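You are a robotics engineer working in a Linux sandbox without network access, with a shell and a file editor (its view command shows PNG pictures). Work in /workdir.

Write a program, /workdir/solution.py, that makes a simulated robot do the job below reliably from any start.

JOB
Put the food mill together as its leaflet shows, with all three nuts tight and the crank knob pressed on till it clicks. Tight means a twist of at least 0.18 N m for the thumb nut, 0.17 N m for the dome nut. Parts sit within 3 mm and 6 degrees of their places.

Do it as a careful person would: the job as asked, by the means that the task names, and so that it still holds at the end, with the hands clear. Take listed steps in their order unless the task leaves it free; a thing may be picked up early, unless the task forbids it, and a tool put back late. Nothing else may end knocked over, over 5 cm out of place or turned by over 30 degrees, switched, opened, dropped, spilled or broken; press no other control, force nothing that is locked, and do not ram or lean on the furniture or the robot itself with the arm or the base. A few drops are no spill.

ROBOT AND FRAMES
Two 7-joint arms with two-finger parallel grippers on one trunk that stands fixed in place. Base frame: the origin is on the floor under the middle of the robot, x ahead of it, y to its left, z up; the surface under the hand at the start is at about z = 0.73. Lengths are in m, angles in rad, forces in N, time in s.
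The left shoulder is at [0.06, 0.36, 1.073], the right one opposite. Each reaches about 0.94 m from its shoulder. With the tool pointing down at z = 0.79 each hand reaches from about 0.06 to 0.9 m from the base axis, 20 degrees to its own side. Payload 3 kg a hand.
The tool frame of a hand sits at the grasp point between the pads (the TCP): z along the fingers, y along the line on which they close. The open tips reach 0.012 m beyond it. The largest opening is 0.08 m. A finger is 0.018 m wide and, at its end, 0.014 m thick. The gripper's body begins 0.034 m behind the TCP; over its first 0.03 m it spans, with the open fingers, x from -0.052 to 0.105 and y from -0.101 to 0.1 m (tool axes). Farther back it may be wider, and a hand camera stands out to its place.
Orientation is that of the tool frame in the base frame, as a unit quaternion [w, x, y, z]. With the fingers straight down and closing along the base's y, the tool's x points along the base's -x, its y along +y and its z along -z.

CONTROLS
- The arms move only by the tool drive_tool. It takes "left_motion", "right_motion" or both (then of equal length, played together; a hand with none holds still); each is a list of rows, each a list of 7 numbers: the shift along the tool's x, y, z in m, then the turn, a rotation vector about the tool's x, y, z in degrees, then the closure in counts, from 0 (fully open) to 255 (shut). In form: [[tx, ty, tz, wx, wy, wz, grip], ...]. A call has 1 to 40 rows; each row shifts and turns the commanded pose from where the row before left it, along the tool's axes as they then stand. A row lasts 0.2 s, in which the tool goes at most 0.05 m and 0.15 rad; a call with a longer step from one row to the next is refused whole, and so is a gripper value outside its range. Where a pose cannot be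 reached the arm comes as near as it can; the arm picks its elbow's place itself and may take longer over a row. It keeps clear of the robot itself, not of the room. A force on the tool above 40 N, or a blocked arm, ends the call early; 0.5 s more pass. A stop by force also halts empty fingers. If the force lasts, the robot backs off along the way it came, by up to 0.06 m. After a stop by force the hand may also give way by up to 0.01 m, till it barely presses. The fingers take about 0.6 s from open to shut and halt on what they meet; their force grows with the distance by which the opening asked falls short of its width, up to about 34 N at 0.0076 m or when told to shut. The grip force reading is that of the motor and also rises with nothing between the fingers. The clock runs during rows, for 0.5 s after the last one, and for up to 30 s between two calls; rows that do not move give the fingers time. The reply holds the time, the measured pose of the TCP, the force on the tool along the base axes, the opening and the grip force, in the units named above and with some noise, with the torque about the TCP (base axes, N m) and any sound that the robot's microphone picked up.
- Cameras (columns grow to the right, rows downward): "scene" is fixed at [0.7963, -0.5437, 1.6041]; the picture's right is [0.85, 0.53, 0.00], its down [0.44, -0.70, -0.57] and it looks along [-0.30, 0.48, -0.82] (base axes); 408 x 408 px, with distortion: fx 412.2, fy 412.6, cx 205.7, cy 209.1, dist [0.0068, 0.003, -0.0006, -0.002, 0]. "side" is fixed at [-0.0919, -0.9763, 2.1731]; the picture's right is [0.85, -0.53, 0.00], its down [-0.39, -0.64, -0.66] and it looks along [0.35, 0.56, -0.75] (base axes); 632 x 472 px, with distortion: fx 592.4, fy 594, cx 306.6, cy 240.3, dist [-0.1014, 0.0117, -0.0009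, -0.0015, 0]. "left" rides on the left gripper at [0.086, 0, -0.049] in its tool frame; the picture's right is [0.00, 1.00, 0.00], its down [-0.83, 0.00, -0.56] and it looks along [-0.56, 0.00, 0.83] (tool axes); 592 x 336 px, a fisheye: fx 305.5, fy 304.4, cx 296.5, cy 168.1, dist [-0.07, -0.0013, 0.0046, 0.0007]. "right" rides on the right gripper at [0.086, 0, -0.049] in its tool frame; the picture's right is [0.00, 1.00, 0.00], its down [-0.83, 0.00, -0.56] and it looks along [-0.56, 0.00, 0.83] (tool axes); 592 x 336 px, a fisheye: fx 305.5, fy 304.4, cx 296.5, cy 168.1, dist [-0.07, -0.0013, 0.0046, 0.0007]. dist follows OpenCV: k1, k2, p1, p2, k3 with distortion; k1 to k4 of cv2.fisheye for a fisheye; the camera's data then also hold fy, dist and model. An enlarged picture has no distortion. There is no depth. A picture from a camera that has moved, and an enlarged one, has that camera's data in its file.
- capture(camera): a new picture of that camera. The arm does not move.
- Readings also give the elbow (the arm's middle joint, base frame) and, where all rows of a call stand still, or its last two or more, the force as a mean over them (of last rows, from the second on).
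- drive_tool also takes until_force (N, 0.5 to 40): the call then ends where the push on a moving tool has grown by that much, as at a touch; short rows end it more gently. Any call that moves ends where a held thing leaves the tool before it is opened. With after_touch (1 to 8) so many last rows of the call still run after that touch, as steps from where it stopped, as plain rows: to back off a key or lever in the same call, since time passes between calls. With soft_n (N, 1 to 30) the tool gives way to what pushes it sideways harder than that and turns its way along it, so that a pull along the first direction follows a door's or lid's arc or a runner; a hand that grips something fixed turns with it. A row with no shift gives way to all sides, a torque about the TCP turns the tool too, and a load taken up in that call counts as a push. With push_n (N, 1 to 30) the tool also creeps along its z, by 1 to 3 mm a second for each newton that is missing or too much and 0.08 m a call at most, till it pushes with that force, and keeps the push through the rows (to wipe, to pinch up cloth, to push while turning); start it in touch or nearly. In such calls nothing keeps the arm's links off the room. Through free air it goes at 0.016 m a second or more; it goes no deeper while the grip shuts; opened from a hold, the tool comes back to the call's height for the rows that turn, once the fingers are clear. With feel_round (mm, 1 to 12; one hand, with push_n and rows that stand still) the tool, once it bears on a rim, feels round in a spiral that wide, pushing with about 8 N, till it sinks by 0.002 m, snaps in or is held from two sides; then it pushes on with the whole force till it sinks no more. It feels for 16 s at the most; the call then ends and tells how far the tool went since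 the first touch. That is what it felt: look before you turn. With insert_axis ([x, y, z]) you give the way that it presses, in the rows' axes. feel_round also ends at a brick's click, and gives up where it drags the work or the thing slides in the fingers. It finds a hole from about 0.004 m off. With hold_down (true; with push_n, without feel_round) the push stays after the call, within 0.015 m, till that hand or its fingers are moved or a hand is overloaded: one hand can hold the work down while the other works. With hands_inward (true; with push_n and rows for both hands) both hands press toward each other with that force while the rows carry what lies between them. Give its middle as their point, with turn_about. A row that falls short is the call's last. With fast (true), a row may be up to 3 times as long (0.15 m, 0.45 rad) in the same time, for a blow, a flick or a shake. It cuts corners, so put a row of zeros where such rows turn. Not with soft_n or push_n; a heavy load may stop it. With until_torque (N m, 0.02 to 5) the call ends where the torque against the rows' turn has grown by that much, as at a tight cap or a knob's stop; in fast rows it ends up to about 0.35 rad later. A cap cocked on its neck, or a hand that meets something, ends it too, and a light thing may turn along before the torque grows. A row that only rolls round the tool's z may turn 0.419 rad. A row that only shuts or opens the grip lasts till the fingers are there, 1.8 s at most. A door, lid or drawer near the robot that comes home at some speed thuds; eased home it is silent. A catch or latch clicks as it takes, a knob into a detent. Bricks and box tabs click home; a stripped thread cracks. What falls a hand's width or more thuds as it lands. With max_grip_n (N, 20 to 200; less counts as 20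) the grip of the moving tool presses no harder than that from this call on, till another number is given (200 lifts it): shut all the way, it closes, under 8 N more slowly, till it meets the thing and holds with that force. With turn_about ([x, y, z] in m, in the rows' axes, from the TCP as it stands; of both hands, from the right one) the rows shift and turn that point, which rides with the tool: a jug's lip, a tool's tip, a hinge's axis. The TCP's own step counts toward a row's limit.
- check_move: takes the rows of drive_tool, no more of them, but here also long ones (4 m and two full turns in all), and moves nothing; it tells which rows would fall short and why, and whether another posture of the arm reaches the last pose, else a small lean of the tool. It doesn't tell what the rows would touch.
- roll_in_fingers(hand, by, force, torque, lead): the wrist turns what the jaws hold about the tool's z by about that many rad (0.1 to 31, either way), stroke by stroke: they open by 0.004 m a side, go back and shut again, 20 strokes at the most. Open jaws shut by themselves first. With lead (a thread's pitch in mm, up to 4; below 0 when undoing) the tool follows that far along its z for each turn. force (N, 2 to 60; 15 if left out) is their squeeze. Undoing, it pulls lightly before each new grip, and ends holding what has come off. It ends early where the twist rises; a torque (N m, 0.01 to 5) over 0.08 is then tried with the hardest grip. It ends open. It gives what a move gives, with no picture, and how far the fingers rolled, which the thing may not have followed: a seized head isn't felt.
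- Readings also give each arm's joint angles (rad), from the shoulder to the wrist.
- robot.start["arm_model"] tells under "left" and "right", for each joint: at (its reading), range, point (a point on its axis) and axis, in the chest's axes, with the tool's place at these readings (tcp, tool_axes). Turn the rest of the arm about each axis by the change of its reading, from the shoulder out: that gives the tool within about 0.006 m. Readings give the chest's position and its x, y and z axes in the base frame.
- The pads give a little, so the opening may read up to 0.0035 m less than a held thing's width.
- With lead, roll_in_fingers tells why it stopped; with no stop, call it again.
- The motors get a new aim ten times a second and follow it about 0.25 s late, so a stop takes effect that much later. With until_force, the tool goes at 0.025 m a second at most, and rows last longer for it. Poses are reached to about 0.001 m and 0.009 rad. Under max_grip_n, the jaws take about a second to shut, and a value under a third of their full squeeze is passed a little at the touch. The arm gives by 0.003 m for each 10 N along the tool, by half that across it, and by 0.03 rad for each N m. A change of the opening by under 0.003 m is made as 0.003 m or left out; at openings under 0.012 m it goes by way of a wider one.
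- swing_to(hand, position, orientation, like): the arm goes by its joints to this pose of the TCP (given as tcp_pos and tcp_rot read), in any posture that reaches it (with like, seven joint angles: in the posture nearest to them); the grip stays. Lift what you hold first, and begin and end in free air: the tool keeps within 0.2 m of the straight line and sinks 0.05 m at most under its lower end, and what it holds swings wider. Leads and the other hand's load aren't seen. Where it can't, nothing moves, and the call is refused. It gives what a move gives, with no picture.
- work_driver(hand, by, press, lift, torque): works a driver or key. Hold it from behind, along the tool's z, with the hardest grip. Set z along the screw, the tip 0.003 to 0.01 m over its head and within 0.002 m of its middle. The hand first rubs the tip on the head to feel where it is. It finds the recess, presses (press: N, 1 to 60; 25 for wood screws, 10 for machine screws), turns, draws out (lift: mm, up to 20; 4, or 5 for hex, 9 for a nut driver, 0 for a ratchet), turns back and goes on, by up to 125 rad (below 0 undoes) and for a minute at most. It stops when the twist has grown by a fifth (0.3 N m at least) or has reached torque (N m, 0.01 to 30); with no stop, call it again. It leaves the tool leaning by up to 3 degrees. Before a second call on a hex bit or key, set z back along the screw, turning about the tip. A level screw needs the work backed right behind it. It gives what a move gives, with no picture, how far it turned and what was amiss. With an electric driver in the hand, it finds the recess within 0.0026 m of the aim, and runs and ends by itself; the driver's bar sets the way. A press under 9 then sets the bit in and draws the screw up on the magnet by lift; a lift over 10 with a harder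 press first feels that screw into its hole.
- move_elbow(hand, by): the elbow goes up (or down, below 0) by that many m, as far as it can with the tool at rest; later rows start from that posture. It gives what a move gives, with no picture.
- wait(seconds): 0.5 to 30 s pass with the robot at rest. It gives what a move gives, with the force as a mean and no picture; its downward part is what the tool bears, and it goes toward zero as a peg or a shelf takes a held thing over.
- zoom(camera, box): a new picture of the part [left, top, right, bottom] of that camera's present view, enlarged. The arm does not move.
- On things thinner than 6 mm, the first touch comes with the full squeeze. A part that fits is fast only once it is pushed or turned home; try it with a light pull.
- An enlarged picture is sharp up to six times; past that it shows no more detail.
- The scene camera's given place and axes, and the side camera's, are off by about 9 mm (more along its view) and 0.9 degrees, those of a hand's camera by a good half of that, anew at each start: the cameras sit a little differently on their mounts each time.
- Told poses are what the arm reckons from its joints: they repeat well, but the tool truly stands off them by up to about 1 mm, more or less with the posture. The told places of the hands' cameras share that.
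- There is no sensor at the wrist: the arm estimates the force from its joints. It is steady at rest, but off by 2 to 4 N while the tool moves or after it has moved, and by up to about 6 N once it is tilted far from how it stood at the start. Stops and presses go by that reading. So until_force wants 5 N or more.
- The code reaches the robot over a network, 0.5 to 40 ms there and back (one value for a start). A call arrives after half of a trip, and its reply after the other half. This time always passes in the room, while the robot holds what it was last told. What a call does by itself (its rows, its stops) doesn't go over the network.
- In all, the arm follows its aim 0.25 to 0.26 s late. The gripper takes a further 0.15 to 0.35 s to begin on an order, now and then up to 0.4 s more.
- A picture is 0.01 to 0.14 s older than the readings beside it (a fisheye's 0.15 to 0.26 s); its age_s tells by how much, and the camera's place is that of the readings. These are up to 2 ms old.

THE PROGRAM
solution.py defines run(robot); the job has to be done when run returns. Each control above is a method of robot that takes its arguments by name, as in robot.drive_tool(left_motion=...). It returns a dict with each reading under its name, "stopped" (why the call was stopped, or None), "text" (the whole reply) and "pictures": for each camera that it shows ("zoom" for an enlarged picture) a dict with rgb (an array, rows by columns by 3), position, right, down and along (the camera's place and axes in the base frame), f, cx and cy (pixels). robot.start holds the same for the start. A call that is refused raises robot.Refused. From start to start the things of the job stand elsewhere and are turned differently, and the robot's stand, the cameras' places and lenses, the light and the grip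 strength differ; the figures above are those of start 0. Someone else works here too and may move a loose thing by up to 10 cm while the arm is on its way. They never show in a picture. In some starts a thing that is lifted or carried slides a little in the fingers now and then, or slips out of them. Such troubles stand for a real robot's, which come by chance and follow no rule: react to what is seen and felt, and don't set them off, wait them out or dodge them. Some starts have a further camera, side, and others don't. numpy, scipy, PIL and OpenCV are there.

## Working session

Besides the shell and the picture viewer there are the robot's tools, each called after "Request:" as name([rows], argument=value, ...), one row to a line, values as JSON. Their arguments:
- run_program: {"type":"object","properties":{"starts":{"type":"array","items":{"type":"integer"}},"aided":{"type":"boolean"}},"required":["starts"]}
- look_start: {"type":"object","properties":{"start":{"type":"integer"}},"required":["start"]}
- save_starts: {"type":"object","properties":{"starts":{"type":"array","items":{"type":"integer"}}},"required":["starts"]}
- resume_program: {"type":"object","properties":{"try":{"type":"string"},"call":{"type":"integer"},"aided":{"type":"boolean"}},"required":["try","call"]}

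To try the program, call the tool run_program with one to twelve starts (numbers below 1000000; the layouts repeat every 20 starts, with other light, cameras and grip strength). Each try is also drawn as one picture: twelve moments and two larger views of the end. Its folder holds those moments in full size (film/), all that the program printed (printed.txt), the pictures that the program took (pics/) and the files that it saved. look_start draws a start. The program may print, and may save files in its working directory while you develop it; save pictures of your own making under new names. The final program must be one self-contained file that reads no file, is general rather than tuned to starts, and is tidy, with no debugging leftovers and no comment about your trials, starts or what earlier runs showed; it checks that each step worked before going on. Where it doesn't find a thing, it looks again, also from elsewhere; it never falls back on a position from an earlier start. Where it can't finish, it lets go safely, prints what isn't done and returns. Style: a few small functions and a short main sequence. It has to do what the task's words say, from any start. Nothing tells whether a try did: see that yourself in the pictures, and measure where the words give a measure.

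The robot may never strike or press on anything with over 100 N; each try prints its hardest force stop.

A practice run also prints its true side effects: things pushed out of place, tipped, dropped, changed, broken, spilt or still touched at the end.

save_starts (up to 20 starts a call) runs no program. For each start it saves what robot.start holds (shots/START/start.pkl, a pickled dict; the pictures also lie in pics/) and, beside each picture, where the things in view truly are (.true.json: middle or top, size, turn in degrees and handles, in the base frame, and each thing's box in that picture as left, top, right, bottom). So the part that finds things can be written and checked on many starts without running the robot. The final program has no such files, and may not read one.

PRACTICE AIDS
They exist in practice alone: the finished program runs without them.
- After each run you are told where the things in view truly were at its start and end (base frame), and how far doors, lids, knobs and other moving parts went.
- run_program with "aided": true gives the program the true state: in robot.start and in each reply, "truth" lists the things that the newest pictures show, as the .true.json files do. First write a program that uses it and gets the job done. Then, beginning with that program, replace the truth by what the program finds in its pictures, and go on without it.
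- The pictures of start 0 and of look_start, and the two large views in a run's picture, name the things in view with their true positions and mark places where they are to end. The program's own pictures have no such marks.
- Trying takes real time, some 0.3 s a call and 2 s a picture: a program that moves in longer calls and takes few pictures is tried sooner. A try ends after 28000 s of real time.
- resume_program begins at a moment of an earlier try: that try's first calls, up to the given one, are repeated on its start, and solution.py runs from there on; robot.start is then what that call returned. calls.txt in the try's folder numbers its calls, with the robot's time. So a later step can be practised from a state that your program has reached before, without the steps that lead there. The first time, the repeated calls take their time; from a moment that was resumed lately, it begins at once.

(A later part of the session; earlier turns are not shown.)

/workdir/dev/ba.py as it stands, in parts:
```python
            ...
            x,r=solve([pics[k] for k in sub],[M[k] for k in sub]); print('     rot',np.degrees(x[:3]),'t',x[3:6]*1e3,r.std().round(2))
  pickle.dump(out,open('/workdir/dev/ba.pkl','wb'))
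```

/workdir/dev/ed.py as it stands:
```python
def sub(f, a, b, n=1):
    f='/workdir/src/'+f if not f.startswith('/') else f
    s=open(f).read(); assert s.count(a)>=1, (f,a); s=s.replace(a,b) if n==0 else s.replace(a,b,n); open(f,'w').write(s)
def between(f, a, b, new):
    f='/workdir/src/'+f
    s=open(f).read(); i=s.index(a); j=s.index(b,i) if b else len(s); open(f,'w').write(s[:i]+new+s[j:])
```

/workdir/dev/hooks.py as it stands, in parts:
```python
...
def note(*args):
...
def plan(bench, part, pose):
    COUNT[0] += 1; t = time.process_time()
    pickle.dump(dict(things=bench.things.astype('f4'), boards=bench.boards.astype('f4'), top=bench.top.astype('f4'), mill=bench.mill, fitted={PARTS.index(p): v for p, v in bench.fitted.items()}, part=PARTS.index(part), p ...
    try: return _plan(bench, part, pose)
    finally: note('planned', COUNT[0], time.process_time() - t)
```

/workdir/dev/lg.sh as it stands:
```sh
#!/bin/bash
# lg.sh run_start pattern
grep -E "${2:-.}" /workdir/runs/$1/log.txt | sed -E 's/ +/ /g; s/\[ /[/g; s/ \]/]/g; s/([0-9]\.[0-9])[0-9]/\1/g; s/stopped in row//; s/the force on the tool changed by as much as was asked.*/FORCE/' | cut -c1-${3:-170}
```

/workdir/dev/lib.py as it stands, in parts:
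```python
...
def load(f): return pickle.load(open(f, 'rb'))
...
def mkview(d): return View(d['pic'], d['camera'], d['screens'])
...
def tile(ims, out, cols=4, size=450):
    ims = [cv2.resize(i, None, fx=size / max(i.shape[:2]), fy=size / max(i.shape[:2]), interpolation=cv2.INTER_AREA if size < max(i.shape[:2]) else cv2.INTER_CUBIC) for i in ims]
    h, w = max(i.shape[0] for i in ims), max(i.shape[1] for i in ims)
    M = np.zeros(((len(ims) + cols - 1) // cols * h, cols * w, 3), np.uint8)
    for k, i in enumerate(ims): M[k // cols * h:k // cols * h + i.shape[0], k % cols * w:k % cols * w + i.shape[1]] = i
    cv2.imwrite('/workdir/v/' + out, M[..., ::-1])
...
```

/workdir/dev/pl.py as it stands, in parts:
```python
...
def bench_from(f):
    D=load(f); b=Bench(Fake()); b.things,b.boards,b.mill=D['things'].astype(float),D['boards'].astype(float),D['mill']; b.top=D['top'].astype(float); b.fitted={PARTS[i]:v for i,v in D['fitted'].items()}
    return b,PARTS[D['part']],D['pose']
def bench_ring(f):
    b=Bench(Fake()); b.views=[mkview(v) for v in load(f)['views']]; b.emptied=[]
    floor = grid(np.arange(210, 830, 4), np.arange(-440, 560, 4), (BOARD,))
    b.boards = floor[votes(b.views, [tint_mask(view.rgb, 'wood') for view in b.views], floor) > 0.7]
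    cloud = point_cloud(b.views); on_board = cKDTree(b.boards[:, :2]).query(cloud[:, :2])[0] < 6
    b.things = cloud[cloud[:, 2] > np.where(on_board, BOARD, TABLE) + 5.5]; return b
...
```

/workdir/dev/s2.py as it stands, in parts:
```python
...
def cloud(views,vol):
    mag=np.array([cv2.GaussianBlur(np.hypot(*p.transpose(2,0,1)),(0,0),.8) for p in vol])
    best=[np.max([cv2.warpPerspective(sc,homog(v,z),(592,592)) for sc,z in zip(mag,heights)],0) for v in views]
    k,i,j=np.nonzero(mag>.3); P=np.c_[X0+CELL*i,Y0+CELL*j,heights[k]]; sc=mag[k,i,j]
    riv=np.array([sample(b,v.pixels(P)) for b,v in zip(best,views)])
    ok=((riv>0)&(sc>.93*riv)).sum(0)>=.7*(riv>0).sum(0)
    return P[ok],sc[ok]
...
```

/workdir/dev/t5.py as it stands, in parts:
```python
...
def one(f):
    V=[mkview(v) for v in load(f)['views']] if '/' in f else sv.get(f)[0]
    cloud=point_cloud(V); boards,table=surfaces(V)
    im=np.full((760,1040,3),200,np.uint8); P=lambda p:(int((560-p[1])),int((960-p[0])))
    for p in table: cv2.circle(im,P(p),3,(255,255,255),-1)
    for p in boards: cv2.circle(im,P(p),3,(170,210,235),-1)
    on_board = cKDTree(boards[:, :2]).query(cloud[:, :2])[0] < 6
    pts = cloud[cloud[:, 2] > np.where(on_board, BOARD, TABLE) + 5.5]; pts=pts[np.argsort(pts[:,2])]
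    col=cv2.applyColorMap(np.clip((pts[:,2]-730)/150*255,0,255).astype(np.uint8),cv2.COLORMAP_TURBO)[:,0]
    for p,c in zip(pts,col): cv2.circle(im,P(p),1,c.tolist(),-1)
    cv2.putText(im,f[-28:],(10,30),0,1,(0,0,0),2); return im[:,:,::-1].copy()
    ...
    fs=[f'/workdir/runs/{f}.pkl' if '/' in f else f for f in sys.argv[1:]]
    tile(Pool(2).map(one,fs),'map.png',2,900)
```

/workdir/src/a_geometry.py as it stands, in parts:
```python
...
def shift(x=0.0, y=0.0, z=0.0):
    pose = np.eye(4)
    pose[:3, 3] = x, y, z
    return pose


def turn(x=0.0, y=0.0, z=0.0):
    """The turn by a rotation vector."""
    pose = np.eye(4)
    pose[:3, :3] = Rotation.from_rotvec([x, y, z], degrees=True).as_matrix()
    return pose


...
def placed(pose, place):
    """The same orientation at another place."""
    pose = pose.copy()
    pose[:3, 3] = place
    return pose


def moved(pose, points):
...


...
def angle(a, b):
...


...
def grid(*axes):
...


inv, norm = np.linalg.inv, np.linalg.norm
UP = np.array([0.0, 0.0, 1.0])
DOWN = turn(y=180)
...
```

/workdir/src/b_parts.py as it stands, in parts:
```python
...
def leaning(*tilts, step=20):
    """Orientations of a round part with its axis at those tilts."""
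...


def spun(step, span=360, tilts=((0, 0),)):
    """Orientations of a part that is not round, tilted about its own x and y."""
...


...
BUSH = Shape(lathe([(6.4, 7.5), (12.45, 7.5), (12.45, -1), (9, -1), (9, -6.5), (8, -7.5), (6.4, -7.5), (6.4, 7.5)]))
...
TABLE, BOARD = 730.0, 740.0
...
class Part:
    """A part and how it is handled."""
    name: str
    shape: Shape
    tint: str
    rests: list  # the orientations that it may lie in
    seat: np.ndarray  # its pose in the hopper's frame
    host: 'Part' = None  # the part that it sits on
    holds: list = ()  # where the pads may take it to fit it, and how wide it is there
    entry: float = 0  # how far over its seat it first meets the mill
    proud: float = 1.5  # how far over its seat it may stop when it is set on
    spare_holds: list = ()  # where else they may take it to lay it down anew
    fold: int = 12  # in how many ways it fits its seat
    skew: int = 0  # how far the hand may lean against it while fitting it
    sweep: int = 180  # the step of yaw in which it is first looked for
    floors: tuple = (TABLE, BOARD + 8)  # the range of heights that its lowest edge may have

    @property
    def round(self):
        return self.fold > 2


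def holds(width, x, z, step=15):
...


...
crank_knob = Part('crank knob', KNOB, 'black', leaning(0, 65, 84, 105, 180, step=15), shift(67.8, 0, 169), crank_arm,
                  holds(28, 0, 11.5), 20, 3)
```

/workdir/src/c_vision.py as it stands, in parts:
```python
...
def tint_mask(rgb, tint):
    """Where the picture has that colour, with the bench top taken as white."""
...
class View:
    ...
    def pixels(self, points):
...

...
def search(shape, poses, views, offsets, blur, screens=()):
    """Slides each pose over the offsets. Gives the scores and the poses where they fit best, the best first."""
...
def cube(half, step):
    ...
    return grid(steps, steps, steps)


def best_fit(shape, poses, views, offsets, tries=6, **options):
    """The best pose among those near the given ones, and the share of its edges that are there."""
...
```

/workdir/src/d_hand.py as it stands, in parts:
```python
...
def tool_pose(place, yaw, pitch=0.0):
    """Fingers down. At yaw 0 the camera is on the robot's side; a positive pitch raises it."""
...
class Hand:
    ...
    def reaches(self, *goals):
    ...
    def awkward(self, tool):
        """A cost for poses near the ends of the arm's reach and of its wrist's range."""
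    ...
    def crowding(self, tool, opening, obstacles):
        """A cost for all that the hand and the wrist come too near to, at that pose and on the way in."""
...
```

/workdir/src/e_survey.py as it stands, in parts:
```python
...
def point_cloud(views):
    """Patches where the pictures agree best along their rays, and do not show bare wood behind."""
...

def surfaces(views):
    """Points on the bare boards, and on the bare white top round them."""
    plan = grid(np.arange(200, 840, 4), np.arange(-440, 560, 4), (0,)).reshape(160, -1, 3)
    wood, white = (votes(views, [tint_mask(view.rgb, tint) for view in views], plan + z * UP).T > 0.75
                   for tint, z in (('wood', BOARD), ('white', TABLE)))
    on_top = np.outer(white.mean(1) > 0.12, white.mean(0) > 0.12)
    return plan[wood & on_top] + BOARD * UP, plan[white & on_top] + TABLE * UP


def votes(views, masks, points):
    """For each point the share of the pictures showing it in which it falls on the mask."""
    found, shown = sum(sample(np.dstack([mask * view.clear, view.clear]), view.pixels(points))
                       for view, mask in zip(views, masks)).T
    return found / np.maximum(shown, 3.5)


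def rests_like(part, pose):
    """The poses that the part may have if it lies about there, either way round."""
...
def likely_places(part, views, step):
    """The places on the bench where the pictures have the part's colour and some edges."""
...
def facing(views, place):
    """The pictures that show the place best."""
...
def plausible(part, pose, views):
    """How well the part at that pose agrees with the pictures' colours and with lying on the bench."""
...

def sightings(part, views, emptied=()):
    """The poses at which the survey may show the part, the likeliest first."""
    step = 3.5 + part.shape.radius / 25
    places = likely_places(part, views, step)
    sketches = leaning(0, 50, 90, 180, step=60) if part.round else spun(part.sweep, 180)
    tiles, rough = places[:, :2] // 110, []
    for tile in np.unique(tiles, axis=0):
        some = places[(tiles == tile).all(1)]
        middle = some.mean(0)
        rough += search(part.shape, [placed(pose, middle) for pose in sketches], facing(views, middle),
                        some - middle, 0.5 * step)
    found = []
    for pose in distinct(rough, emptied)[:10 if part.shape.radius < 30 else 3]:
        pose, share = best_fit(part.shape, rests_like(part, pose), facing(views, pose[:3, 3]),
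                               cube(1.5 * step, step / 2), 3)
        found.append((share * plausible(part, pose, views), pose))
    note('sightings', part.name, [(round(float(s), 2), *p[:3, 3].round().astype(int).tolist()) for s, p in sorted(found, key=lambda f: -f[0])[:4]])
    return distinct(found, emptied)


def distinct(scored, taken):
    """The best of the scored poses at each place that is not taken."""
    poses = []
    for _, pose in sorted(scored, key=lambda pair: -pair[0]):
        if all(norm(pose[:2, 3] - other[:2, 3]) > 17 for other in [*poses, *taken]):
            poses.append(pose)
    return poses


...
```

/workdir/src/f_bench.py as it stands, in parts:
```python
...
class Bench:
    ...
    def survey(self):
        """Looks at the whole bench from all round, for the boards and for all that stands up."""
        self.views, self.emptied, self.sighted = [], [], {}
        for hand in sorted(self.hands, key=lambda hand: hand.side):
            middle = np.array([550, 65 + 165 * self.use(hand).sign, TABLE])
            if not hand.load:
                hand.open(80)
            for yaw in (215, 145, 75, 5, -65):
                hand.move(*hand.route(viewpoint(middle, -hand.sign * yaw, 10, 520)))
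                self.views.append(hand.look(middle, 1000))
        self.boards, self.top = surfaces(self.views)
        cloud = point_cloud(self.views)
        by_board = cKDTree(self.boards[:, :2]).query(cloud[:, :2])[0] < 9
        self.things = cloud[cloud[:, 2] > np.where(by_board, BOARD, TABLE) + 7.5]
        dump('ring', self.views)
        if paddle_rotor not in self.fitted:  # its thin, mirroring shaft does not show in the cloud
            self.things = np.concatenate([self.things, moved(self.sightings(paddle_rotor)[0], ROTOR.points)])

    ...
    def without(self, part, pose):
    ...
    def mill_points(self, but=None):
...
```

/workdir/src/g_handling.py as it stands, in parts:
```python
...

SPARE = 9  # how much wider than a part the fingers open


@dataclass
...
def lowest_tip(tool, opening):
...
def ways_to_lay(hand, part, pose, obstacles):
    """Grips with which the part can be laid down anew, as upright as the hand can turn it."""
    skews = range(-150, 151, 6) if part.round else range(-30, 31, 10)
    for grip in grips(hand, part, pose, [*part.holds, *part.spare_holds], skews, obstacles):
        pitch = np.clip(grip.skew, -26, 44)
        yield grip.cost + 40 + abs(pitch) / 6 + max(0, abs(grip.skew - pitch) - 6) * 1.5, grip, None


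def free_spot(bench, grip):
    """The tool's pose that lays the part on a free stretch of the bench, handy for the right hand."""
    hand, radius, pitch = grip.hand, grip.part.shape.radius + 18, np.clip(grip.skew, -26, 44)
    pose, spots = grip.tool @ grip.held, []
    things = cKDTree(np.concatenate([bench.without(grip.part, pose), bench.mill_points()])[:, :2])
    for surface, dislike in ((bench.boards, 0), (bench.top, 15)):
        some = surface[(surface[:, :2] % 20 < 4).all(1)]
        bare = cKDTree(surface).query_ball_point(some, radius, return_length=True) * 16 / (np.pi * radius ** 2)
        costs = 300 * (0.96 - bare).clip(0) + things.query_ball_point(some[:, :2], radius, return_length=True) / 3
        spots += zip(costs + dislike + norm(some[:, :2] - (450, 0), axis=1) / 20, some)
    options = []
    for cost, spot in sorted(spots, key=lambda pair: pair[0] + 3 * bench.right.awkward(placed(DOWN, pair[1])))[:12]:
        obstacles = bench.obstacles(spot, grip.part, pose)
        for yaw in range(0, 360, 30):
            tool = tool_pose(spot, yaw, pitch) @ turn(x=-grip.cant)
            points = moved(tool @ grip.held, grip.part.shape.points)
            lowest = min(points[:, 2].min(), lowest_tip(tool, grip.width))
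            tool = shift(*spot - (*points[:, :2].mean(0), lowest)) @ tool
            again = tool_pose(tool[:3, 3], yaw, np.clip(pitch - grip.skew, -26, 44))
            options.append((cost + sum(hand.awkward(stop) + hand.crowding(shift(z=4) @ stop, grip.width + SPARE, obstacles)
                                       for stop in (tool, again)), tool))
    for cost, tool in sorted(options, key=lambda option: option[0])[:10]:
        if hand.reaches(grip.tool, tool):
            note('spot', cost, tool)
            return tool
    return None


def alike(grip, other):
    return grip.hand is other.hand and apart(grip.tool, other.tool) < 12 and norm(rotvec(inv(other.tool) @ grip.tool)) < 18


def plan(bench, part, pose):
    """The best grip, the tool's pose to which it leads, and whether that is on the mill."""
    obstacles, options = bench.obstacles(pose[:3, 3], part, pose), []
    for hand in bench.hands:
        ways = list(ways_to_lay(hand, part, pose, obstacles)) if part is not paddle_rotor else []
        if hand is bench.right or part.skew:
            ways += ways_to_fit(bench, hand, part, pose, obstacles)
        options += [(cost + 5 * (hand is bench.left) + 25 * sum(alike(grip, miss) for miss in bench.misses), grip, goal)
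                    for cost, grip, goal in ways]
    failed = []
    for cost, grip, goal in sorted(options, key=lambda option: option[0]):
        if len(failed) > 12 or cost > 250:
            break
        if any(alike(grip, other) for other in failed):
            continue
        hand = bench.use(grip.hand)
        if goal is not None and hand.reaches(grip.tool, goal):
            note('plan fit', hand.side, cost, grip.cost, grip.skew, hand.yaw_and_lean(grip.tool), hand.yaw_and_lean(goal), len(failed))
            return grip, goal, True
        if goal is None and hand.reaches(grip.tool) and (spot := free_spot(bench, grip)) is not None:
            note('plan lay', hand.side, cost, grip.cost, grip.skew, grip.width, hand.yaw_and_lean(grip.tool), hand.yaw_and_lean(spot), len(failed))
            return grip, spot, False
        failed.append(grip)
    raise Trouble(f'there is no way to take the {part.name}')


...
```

```bash
cd /workdir && echo "--- 11"; dev/lg.sh 020_start11 "TROUBLE|=====|inspect|plan |HEARD|laid|spot|in hand|stopped" 150 | sed -n '/===== crank arm/,$p' | head -14;  echo "--- 15"; dev/lg.sh 020_start15 "TROUBLE|=====|inspect|plan |HEARD|laid|travel|in hand|at grasp|stopped" 165 | head -70; dev/lg.sh 020_start6 "travel|stopped"|head -3
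```

```text
--- 11
[387] ===== crank arm ok after 0 lays, 0 troubles
[398] inspect dome nut [252.1 134.7 743.2]/[-41.6 0. 175.1] 0.8 tilt 26.7 #23
[398] spot 8.2 [364.4 40. 754.0]/[-0. -144. -0.]
[398] plan lay right 58.0 12.0 36 24.5 (-0.0 [0.0 9.2 0.]) (0.0 [0. 36. 0.]) 0
[420] in hand dome nut [249.8 135.0 773.3]/[-42.4 0.7 174.8] 0.8 [1.8 -0.0 -0.3]/[0.3 -0.5 0.2] 24.1 #26
[426] stopped right [365.9 40.9 782.8]/[0.5 -144. -0.2]  3 (right hand): FORCE
[426] laid [360.3 40.9 781.0]/[0.9 -0.2 -179.6] [1.4 0.9 28.7]
[440] inspect dome nut [368.9 27.2 797.6]/[33.5 25.9 -100.4] 0.4 tilt 36.8 #27
[513] inspect dome nut [406.8 23.8 748.4]/[125.5 110.8 -19.2] 0.8 tilt 162.5 #29
[513] spot 24.1 [320. -331.8 758.0]/[101.5 -101.5 41.]
[513] plan lay right 201.2 12.9 144 24.5 (69.2 [16.2 -10.9 0.]) (90.0 [-44. 0. 0.]) 0
[535] in hand dome nut [406.5 22.7 778.3]/[126.4 111.9 -15.1] 0.9 [1.5 -0.6 -1.4]/[0.3 -3. -0.2] 23.8 #32
[545] laid [321.2 -338.6 750.5]/[69. 91.2 -71.9] [1.2 0.6 -3.7]
[561] inspect dome nut [319.1 -332.0 744.5]/[145.7 92.3 -16.2] 0.5 tilt 167.3 #33
--- 15
[94] ===== bearing bush plain
[94] ===== thumb nut plain
[134] inspect thumb nut [457.1 272.7 741.9]/[-107. 113.1 28.7] 0.7 tilt 149.9 #3
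[142] plan lay left 182.7 16.3 126 25.5 (-93.1 [-23.9 1.3 0.]) (-90.0 [44. -0. 0.]) 0
[155] stopped left [457.7 278.6 754.5]/[117.4 111.3 -25.]  11 (left hand): FORCE
[155] at grasp [0.2 0.3 -4.4]/[0. 0. -0.1]
[155] TROUBLE the fingers met something on the way to the thumb nut
[175] inspect thumb nut [457.1 273.0 741.6]/[-107.2 110.7 30.8] 0.8 tilt 147.9 #6
[183] plan lay left 193.3 18.0 132 25.5 (-80.2 [-15.1 -10.7 0.]) (-90.0 [44. -0. 0.]) 0
[196] stopped left [455.8 276.5 751.8]/[104.1 123.8 -6.4]  12 (left hand): FORCE
[196] at grasp [-0.3 0.7 -4.0]/[-0.2 -0. -0.1]
[196] TROUBLE the fingers met something on the way to the thumb nut
[216] inspect thumb nut [457.3 272.8 742.2]/[-107.2 110.3 31.1] 0.7 tilt 147.6 #9
[224] plan lay left 196.2 23.9 -114 25.5 (88.3 [-33.6 0.9 0.]) (-90.0 [-26. 0. 0.]) 0
[237] at grasp [0.5 -0.0 0.2]/[-0.2 -0. 0.3]
[241] in hand thumb nut [457.1 272.0 771.8]/[-108.8 111.5 30.] 0.9 [0.1 -0.1 -0.1]/[-0.2 1.9 -0.4] 25.0 #12
[253] laid [459.8 20.0 751.5]/[68.7 69.8 -68.6] [0. 0.2 -1.5]
[274] inspect thumb nut [460.0 20.6 751.7]/[69.2 70.2 -68.3] 0.8 tilt 90.7 #13
[274] plan lay right 68.4 6.0 60 25.5 (90.7 [30.7 0.4 0.]) (60.0 [-38.1 22. 0.]) 0
[289] at grasp [-0.1 -0.2 -0.7]/[0.1 0.1 0.2]
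[293] in hand thumb nut [460.4 20.6 781.1]/[68.6 69.9 -69.3] 0.8 [-0.1 -0.4 0.1]/[0.1 1.1 0.2] 25.1 #16
[303] stopped right [462.2 45.2 755.6]/[70. -120.4 28.1]  16 (right hand): FORCE
[303] laid [459.5 40.2 748.2]/[15.5 9.2 -119.] [-0.1 1.1 -0.2]
[316] inspect thumb nut [461.4 43.7 746.7]/[-0.8 0.3 135.] 0.8 tilt 0.6 #17
[316] plan fit right 0.6 0.5 0 (59.9 [-0.4 -0.4 0.]) (18.6 [0. 0. 0.]) 0
[334] at grasp [0.4 -0.3 0.4]/[-0. 0.3 0.1]
[337] in hand thumb nut [461.4 44.0 775.8]/[0.4 0.4 135.] 0.9 [-0.3 -0.5 0.7]/[-0.9 0.1 -0.] 25.2 #20
[346] ===== thumb nut ok after 2 lays, 2 troubles
[374] inspect crank arm [401.1 73.8 740.2]/[0.3 0.1 -93.8] 0.9 tilt 0.3 #21
[374] plan fit right 25.4 21.5 0 (86.2 [0.2 -0.1 0.]) (183.6 [0. 0. 0.]) 0
[388] stopped right [402.9 100.6 752.4]/[-122.7 131.3 -0.2]  10 (right hand): FORCE
[388] at grasp [0.1 -0.0 -8.1]/[0.1 0.1 0.1]
[388] TROUBLE the fingers met something on the way to the crank arm
[399] inspect crank arm [401.0 73.9 740.2]/[0.4 0.1 -93.8] 0.9 tilt 0.3 #24
[399] plan lay right 40.1 0.1 0 8 (56.2 [0.2 -0.1 0.]) (-30.0 [-0. -0. 0.]) 0
[418] at grasp [-0.5 0.0 -0.6]/[0.2 0.2 0.]
[422] in hand crank arm [400.9 73.0 769.0]/[-0.1 0.4 -94.5] 0.8 [0.1 -0.1 0.8]/[-0.3 0.3 0.7] 7.2 #27
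[431] stopped right [414.3 -99.8 756.9]/[47. 173.8 0.4]  15 (right hand): FORCE
[431] laid [448.5 -99.9 738.9]/[-0.3 -1.2 179.] [-0.4 0.2 0.5]
[444] inspect crank arm [448.3 -99.8 740.2]/[-0.1 -0.5 179.] 0.8 tilt 0.3 #28
[444] plan lay right 40.4 0.4 0 8 (58.9 [0.3 -0.0 0.]) (60.0 [0. 0. 0.]) 0
[466] at grasp [-0.1 -0.6 0.1]/[-0. 0.1 0.]
[470] in hand crank arm [448.1 -100.8 768.6]/[0.1 -0.3 179.2] 0.9 [0.6 -0.5 -0.1]/[-0. 0.2 -0.3] 7.0 #31
[478] laid [449.3 -99.7 739.3]/[0.1 0.2 -179.7] [0.2 0.7 -0.9]
[490] inspect crank arm [449.4 -98.8 740.0]/[0.1 0.6 -179.7] 0.9 tilt 0.3 #32
[490] plan lay right 40.5 0.5 0 8 (60.3 [0.3 -0.0 0.]) (60.0 [0. 0. 0.]) 0
[513] at grasp [-0.2 -0.6 -0.2]/[-0.1 0.3 0.1]
[517] in hand crank arm [448.7 -99.5 767.9]/[-0.2 0.3 -179.3] 0.9 [0.4 -0.5 0.4]/[-0.1 0.3 -0.] 7.0 #35
[524] stopped right [415.8 -100.2 756.1]/[-89.6 156. 0.]  15 (right hand): FORCE
[524] laid [450.2 -100.8 739.0]/[-0.2 -0.1 179.8] [1.0 -0.2 -0.3]
[536] inspect crank arm [450.3 -100. 739.8]/[0.2 0.4 -180.] 0.8 tilt 0.2 #36
[536] plan lay right 40.4 0.4 0 8 (60.0 [0.2 -0.1 0.]) (60.0 [0. 0. 0.]) 0
[559] at grasp [0.4 0.5 -0.2]/[0.3 -0. -0.1]
[563] in hand crank arm [448.6 -100.4 769.1]/[-0.2 0.4 179.7] 0.9 [0.3 0.5 -0.3]/[0.3 0.4 0.3] 7.0 #39
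[570] stopped right [415.1 -99.8 755.6]/[-89.6 156. 0.]  16 (right hand): FORCE
[570] laid [449.9 -100.1 739.1]/[0.2 0.4 179.3] [0.3 0.2 -0.8]
[582] inspect crank arm [450.1 -99.6 739.7]/[-0.1 -0.5 179.4] 0.8 tilt 0.3 #40
[582] plan lay right 40.5 0.5 0 8 (59.4 [0.3 -0.0 0.]) (60.0 [0. 0. 0.]) 0
[604] at grasp [0.2 0.3 0.1]/[0.2 -0.2 0.1]
[608] in hand crank arm [449.8 -100.9 768.9]/[-0. 0.3 179.2] 0.9 [0.5 0.4 -0.4]/[0.2 -0.2 0.2] 7.0 #43
[615] stopped right [413.8 -99.4 754.9]/[-90. 155.5 0.]  15 (right hand): FORCE
[615] laid [448.5 -99.5 739.2]/[0.6 0.3 -180.] [-0.9 0.6 -1.5]
[620] ===== crank arm FAILED
[629] inspect dome nut [429.4 -11.6 748.1]/[-1.7 0.5 145.9] 0.8 tilt 1.3 #44
[629] plan fit right 5.3 5.0 0 (55.9 [-0.7 -1.1 0.]) (33.6 [0. 0. 0.]) 0
[646] at grasp [-0.1 -0.0 0.1]/[0.2 -0.1 0.1]
[650] in hand dome nut [429.0 -11.9 777.4]/[-1. -1.2 145.9] 0.9 [-0.1 -0.1 -0.0]/[-0.8 -1.2 0.] 23.3 #47
[658] ===== dome nut ok after 0 lays, 0 troubles
[674] inspect crank knob [531.2 65.8 752.6]/[11.5 82.5 -13.] 0.9 tilt 83.0 #48
[674] plan lay right 100.5 32.1 -48 28 (-15.9 [9.6 33.6 0.]) (60.0 [22.5 -13. 0.]) 0
[142] travel right [273.7 203.7 910.2]/[172.9 -6.6 45.2] [273.8 203.9 787.6]/[172.9 -6.4 45.4]
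[188] stopped right [355.9 42.2 756.2]/[151.9 -40.5 61.2]  16 (right hand): FORCE
[296] stopped right [327.2 -81.5 756.]/[-126.9 127.1 0.]  16 (right hand): FORCE
```

```bash
cd /workdir && dev/lg.sh 020_start15 "TROUBLE|inspect|plan |HEARD|laid|travel|in hand|at grasp|stopped" 165 | sed -n '/inspect crank knob/,$p' | head -30; cat > dev/t10.py <<'EOF'
from pl import *
V=[mkview(v) for v in load('/workdir/runs/020_start1/ring001.pkl')['views']]
pose=shift(430,-30,737.5)@turn(y=180); ims=[]
for v in facing(V,pose[:3,3]):
    c=v.pixels(pose[:3,3]); ims.append(cv2.resize(cv2.getRectSubPix(v.rgb,(80,80),tuple(map(float,c))),None,fx=4,fy=4,interpolation=cv2.INTER_CUBIC))
tile(ims,'a.png',5,320)
part=bearing_bush; step=3.5+part.shape.radius/25; P=likely_places(part,V,step); print(len(P), norm(P-pose[:3,3],axis=1).min())
F=facing(V,pose[:3,3]); print([round(float(s),2) for s,_ in search(BUSH,[placed(p,pose[:3,3]) for p in leaning(0,50,90,180,step=60)],F,cube(4,2),.5*step)][:3])
p,s=best_fit(BUSH,rests_like(part,pose),F,cube(6,2),3); print(p[:3,3],angle(UP,p[:3,2]),s,plausible(part,p,V))
C=point_cloud(V); d=norm(C[:,:2]-pose[:2,3],axis=1)<18; print(d.sum(),np.unique(C[d][:,2],return_counts=True))
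places=P; sketches = leaning(0, 50, 90, 180, step=60); tiles, rough = places[:, :2] // 110, []
for t in np.unique(tiles, axis=0):
    some = places[(tiles == t).all(1)]; middle = some.mean(0)
    rough += search(part.shape, [placed(q, middle) for q in sketches], facing(V, middle), some - middle, 0.5 * step)
sc={id(q):s for s,q in rough}
for q in distinct(rough,[])[:24]: print(q[:3,3].round(),round(sc[id(q)],2),round(plausible(part,q,V),2),end=' | ')
EOF
cd dev; python t10.py
```

```text
[674] inspect crank knob [531.2 65.8 752.6]/[11.5 82.5 -13.] 0.9 tilt 83.0 #48
[674] plan lay right 100.5 32.1 -48 28 (-15.9 [9.6 33.6 0.]) (60.0 [22.5 -13. 0.]) 0
[692] at grasp [-0.3 -0.1 -0.3]/[-0.2 0. 0.2]
[696] in hand crank knob [530.3 65.8 781.8]/[11.3 82.7 -12.6] 1.0 [-0.1 -0.1 1.0]/[-0. 0.3 0.] 26.4 #51
[706] stopped right [458.9 19. 782.6]/[-78.2 135.5 18.1]  16 (right hand): FORCE
[706] laid [459.9 20.6 762.3]/[-11.8 20. 59.2] [-0.6 -0.3 0.2]
[719] inspect crank knob [461.3 38.5 741.4]/[-9.6 18.3 54.8] 0.3 tilt 19.8 #52
[798] inspect crank knob [486.3 10.1 753.2]/[-27.8 79.8 31.3] 0.9 tilt 83.1 #54
[798] plan lay right 76.0 25.7 -36 28 (38.4 [-29.2 36.9 0.]) (60.0 [22.5 -13. 0.]) 0
[814] stopped right [502.9 23.9 767.8]/[44.3 -127.1 19.8]  12 (right hand): FORCE
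[814] at grasp [0.4 0.5 -6.8]/[0.5 -0.3 0.2]
[814] TROUBLE the fingers met something on the way to the crank knob
[827] inspect crank knob [486.3 10.4 752.7]/[-27.6 79.5 31.3] 0.9 tilt 82.8 #57
[834] plan lay left 84.2 28.9 -36 28 (38.2 [-29.0 36.7 0.]) (-30.0 [-13. -22.5 0.]) 0
[848] stopped left [502.5 22.4 766.1]/[44.4 -126.7 19.3]  12 (left hand): FORCE
[848] at grasp [0.5 -0.5 -4.9]/[0.2 0.3 -0.2]
[848] TROUBLE the fingers met something on the way to the crank knob
[866] inspect crank knob [486.5 10.2 753.2]/[-27.7 79.6 31.3] 0.9 tilt 82.9 #60
[866] plan lay right 92.9 24.5 -48 28 (31.8 [-31.3 20.4 0.]) (60.0 [22.5 -13. 0.]) 0
[883] at grasp [-0.2 -2.6 -3.6]/[-0.3 -0.2 0.]
[883] TROUBLE the fingers met something on the way to the crank knob
[895] inspect crank knob [486.2 10.2 753.1]/[-27.8 79.9 31.3] 0.9 tilt 83.2 #63
[895] plan lay right 95.8 33.5 60 28 (218.4 [-14.4 18.2 0.]) (90.0 [-44. 0. 0.]) 0
[911] at grasp [-0.0 -0.2 -3.8]/[-0.4 0. 0.2]
[915] in hand crank knob [484.1 8.9 777.6]/[-25. 74.4 32.2] 1.0 [-2.3 -0.1 1.0]/[0.3 6.3 0.6] 25.9 #66
[926] stopped right [501. 84.5 783.7]/[101.6 -101.5 41.2]  15 (right hand): FORCE
[926] laid [501.1 75.7 762.]/[8.3 7. -89.2] [1. 0.2 2.9]
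[940] inspect crank knob [501.5 84.3 760.9]/[0.1 0.2 -76.5] 0.9 tilt 0.2 #67
[940] plan fit right 0.3 0.2 0 (58.5 [0.2 0.0 0.]) (18.6 [0. 0. 0.]) 0
[956] at grasp [0.9 -0.1 -0.1]/[0.1 0.2 0.4]
93373 1.9633007423712434
[0.39, 0.35, 0.29]
[431.98 -26.99 735.22] 154.04028030841516 0.6585245740854685 0.9396217505475732
26 (array([743., 746.]), array([ 1, 25]))
[643. 209. 746.] 0.34 0.86 | [410. 221. 746.] 0.32 1.0 | [643.  74. 756.] 0.32 0.88 | [ 618. -334.  756.] 0.32 0.7 | [ 328. -395.  738.] 0.32 0.9 | [573. 225. 764.] 0.31 0.82 | [418. 441. 738.] 0.31 0.61 | [ 361. -403.  756.] 0.31 1.0 | [602.  86. 756.] 0.3 1.0 | [ 300. -362.  746.] 0.3 0.79 | [ 483. -375.  764.] 0.29 0.82 | [430. -28. 738.] 0.29 1.0 | [345. 364. 738.] 0.29 0.89 | [ 557. -183.  764.] 0.29 1.0 | [475. 372. 738.] 0.29 1.0 | [606. 176. 738.] 0.28 0.68 | [ 720. -330.  756.] 0.28 1.0 | [643.  17. 738.] 0.28 0.68 | [638. 241. 738.] 0.28 0.83 | [308.  33. 738.] 0.28 1.0 | [316. 307. 738.] 0.27 0.49 | [324. 368. 738.] 0.27 0.93 | [475. 462. 738.] 0.27 1.0 | [341. 392. 738.] 0.27 1.0 | 
```

View /workdir/v/a.png

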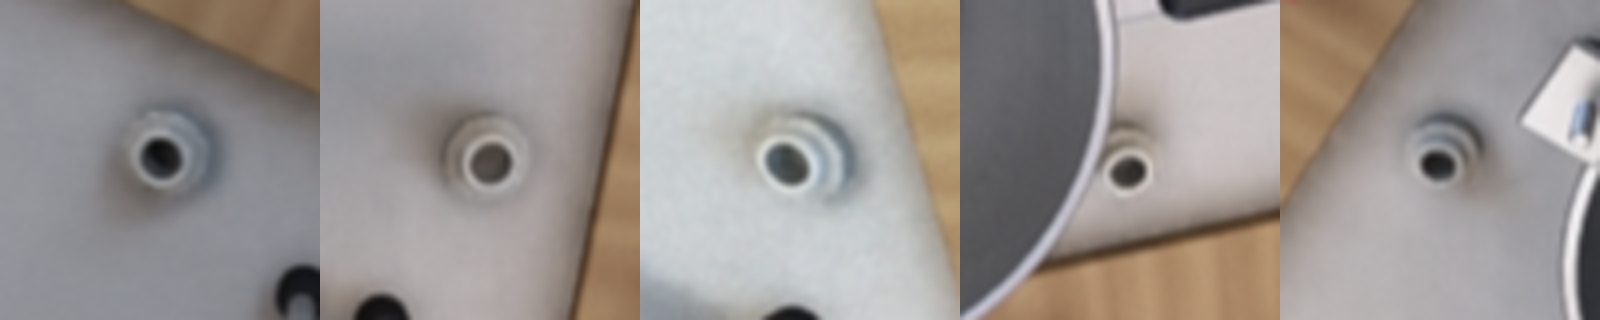

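```bash
cd /workdir && python - <<'EOF'
import sys; sys.path.insert(0,'/workdir/dev')
from ed import *
between('e_survey.py','def surfaces','def votes','''def surfaces(views):
    """Points on the bare white top, on the bare boards that lie on it, and all over those boards."""
    plan = grid(np.arange(200, 840, 4), np.arange(-440, 560, 4), (0,)).reshape(160, -1, 3)
    wood, white = (votes(views, [tint_mask(view.rgb, tint) for view in views], plan + z * UP).T > 0.75
                   for tint, z in (('wood', BOARD), ('white', TABLE)))
    on_top = np.outer(white.mean(1) > 0.12, white.mean(0) > 0.12)
    boards = np.zeros(wood.shape, np.uint8)
    for outline in cv2.findContours(np.uint8(ndimage.binary_opening(wood & on_top)), cv2.RETR_EXTERNAL, 1)[0]:
        middle, size, yaw = cv2.minAreaRect(outline)
        if min(size) > 15:
            cv2.fillConvexPoly(boards, np.int32(cv2.boxPoints((middle, np.add(size, 1), yaw)).round()), 1)
    return plan[white & on_top] + TABLE * UP, plan[wood & (boards > 0)] + BOARD * UP, plan[boards > 0] + BOARD * UP


''')
sub('f_bench.py',"self.boards, self.top = surfaces(self.views)","self.bare_top, self.bare_boards, self.boards = surfaces(self.views)")
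between('e_survey.py','def sightings','def distinct','''def sightings(part, views, emptied=()):
    """The poses at which the survey may show the part, the likeliest first."""
    step, small = 3.5 + part.shape.radius / 25, part.shape.radius < 30
    places = likely_places(part, views, step)
    sketches = leaning(0, 50, 90, 180, step=60) if part.round else spun(part.sweep, 180)
    tiles, rough = places[:, :2] // 110, []
    for tile in np.unique(tiles, axis=0):
        some = places[(tiles == tile).all(1)]
        middle = some.mean(0)
        rough += search(part.shape, [placed(pose, middle) for pose in sketches], facing(views, middle),
                        some - middle, 0.5 * step)
    if small:
        rough = [search(part.shape, [placed(sketch, pose[:3, 3]) for sketch in sketches], facing(views, pose[:3, 3]),
                        cube(4.5, 1.5), 0.8)[0] for pose in distinct(rough, emptied)[:40]]
    found = []
    for pose in distinct(rough, emptied)[:8 if small else 3]:
        pose, share = best_fit(part.shape, rests_like(part, pose), facing(views, pose[:3, 3]),
                               cube(1.5 * step, step / 2), 3)
        found.append((share * plausible(part, pose, views), pose))
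    note('sightings', part.name, [(round(float(s), 2), *p[:3, 3].round().astype(int).tolist()) for s, p in sorted(found, key=lambda f: -f[0])[:4]])
    return distinct(found, emptied)


''')
sub('b_parts.py',"    sweep: int = 180","    topples: int = 40  # the tilt beyond which it does not fall back on its foot\n    sweep: int = 180")
sub('b_parts.py',"holds(28, 0, 11.5), 20, 3)","holds(28, 0, 11.5), 20, 3, topples=22)")
sub('g_handling.py',"SPARE = 9  # how much wider than a part the fingers open\n","SPARE = 9  # how much wider than a part the fingers open\nPITCHES = -26, 50  # how far the hand can lean with its fingertips on the bench\n")
sub('g_handling.py',"""        pitch = np.clip(grip.skew, -26, 44)
        yield grip.cost + 40 + abs(pitch) / 6 + max(0, abs(grip.skew - pitch) - 6) * 1.5, grip, None""",
"""        pitch = np.clip(grip.skew, *PITCHES)
        askew = np.interp(abs(grip.skew - pitch), (part.topples / 4, part.topples * 0.7, part.topples, 96, 120), (0, 25, 100, 110, 190))
        yield grip.cost + 40 + abs(pitch) / 6 + askew, grip, None""")
between('g_handling.py','def free_spot','def alike','''def free_spots(bench, part, pose):
    """Places with room for the part that are handy for the right hand, each with a cost."""
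    radius, spots = part.shape.radius + 18, []
    things = cKDTree(np.concatenate([bench.without(part, pose), bench.mill_points()])[:, :2])
    for surface, dislike in ((bench.bare_boards, 0), (bench.bare_top, 15)):
        some = surface[(surface[:, :2] % 20 < 4).all(1) & (surface[:, 1] > -250)]
        bare = cKDTree(surface).query_ball_point(some, radius, return_length=True) * 16 / (np.pi * radius ** 2)
        costs = 300 * (0.96 - bare).clip(0) + things.query_ball_point(some[:, :2], radius, return_length=True) / 3
        costs += [3 * bench.right.awkward(placed(DOWN, spot)) for spot in some] + norm(some[:, :2] - (500, 0), axis=1) / 20
        spots += zip(costs + dislike, some)
    return distinct([(-cost, shift(*spot)) for cost, spot in spots], [])


def lay_pose(bench, grip):
    """The tool's pose that lays the part on a free spot, where it can be taken up again."""
    hand, part, pitch, options = grip.hand, grip.part, np.clip(grip.skew, *PITCHES), []
    for rank, spot in enumerate(free_spots(bench, part, grip.tool @ grip.held)[:15]):
        obstacles = bench.obstacles(spot[:3, 3], part, grip.tool @ grip.held)
        for yaw in range(0, 360, 30):
            tool = tool_pose(spot[:3, 3], yaw, pitch) @ turn(x=-grip.cant)
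            points = moved(tool @ grip.held, part.shape.points)
            tool = shift(*spot[:3, 3] - (*points[:, :2].mean(0), min(points[:, 2].min(), lowest_tip(tool, grip.width)))) @ tool
            again = [tool_pose(tool[:3, 3], yaw, np.clip(pitch - grip.skew, *PITCHES))] if part.round else [
                tool @ grip.held @ hold @ DOWN @ shift(z=-7.5) for hold, _ in part.holds]
            costs = [hand.awkward(stop) + hand.crowding(shift(z=4) @ stop, grip.width + SPARE, obstacles)
                     for stop in (tool, *again)]
            options.append((2 * rank + costs[0] + np.mean(costs[1:]), tool))
    for cost, tool in sorted(options, key=lambda option: option[0])[:15]:
        if hand.reaches(grip.tool, tool):
            note('spot', cost, tool)
            return tool
    return None


''')
sub('g_handling.py',"free_spot(bench, grip)) is not","lay_pose(bench, grip)) is not")
sub('g_handling.py',"range(-150, 151, 6)","range(-156, 157, 6)")
sub('/workdir/dev/hooks.py',"top=bench.top.astype('f4'),","top=bench.bare_top.astype('f4'), bare=bench.bare_boards.astype('f4'),")
sub('/workdir/dev/pl.py',"b.top=D['top'].astype(float);","b.bare_top=D['top'].astype(float); b.bare_boards=D['bare'].astype(float);")
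sub('/workdir/dev/t5.py',"boards,table=surfaces(V)","table,bare,boards=surfaces(V)")
sub('/workdir/dev/t5.py',"    on_board = cKDTree(boards[:, :2]).query(cloud[:, :2])[0] < 6","    for p in bare: cv2.circle(im,P(p),2,(120,180,215),-1)\n    on_board = cKDTree(boards[:, :2]).query(cloud[:, :2])[0] < 5")
sub('/workdir/dev/t5.py',"+ 5.5]","+ 7.5]")
sub('/workdir/dev/t5.py',"'map.png',2,900","'map.png',3,640")
sub('f_bench.py',"query(cloud[:, :2])[0] < 9","query(cloud[:, :2])[0] < 6")
EOF
cd dev && OMP_NUM_THREADS=1 OPENBLAS_NUM_THREADS=1 python t5.py 020_start{0,1,6,9,10,11,15,19}/ring001 019_start2/ring001
```

```text
(no output)
```

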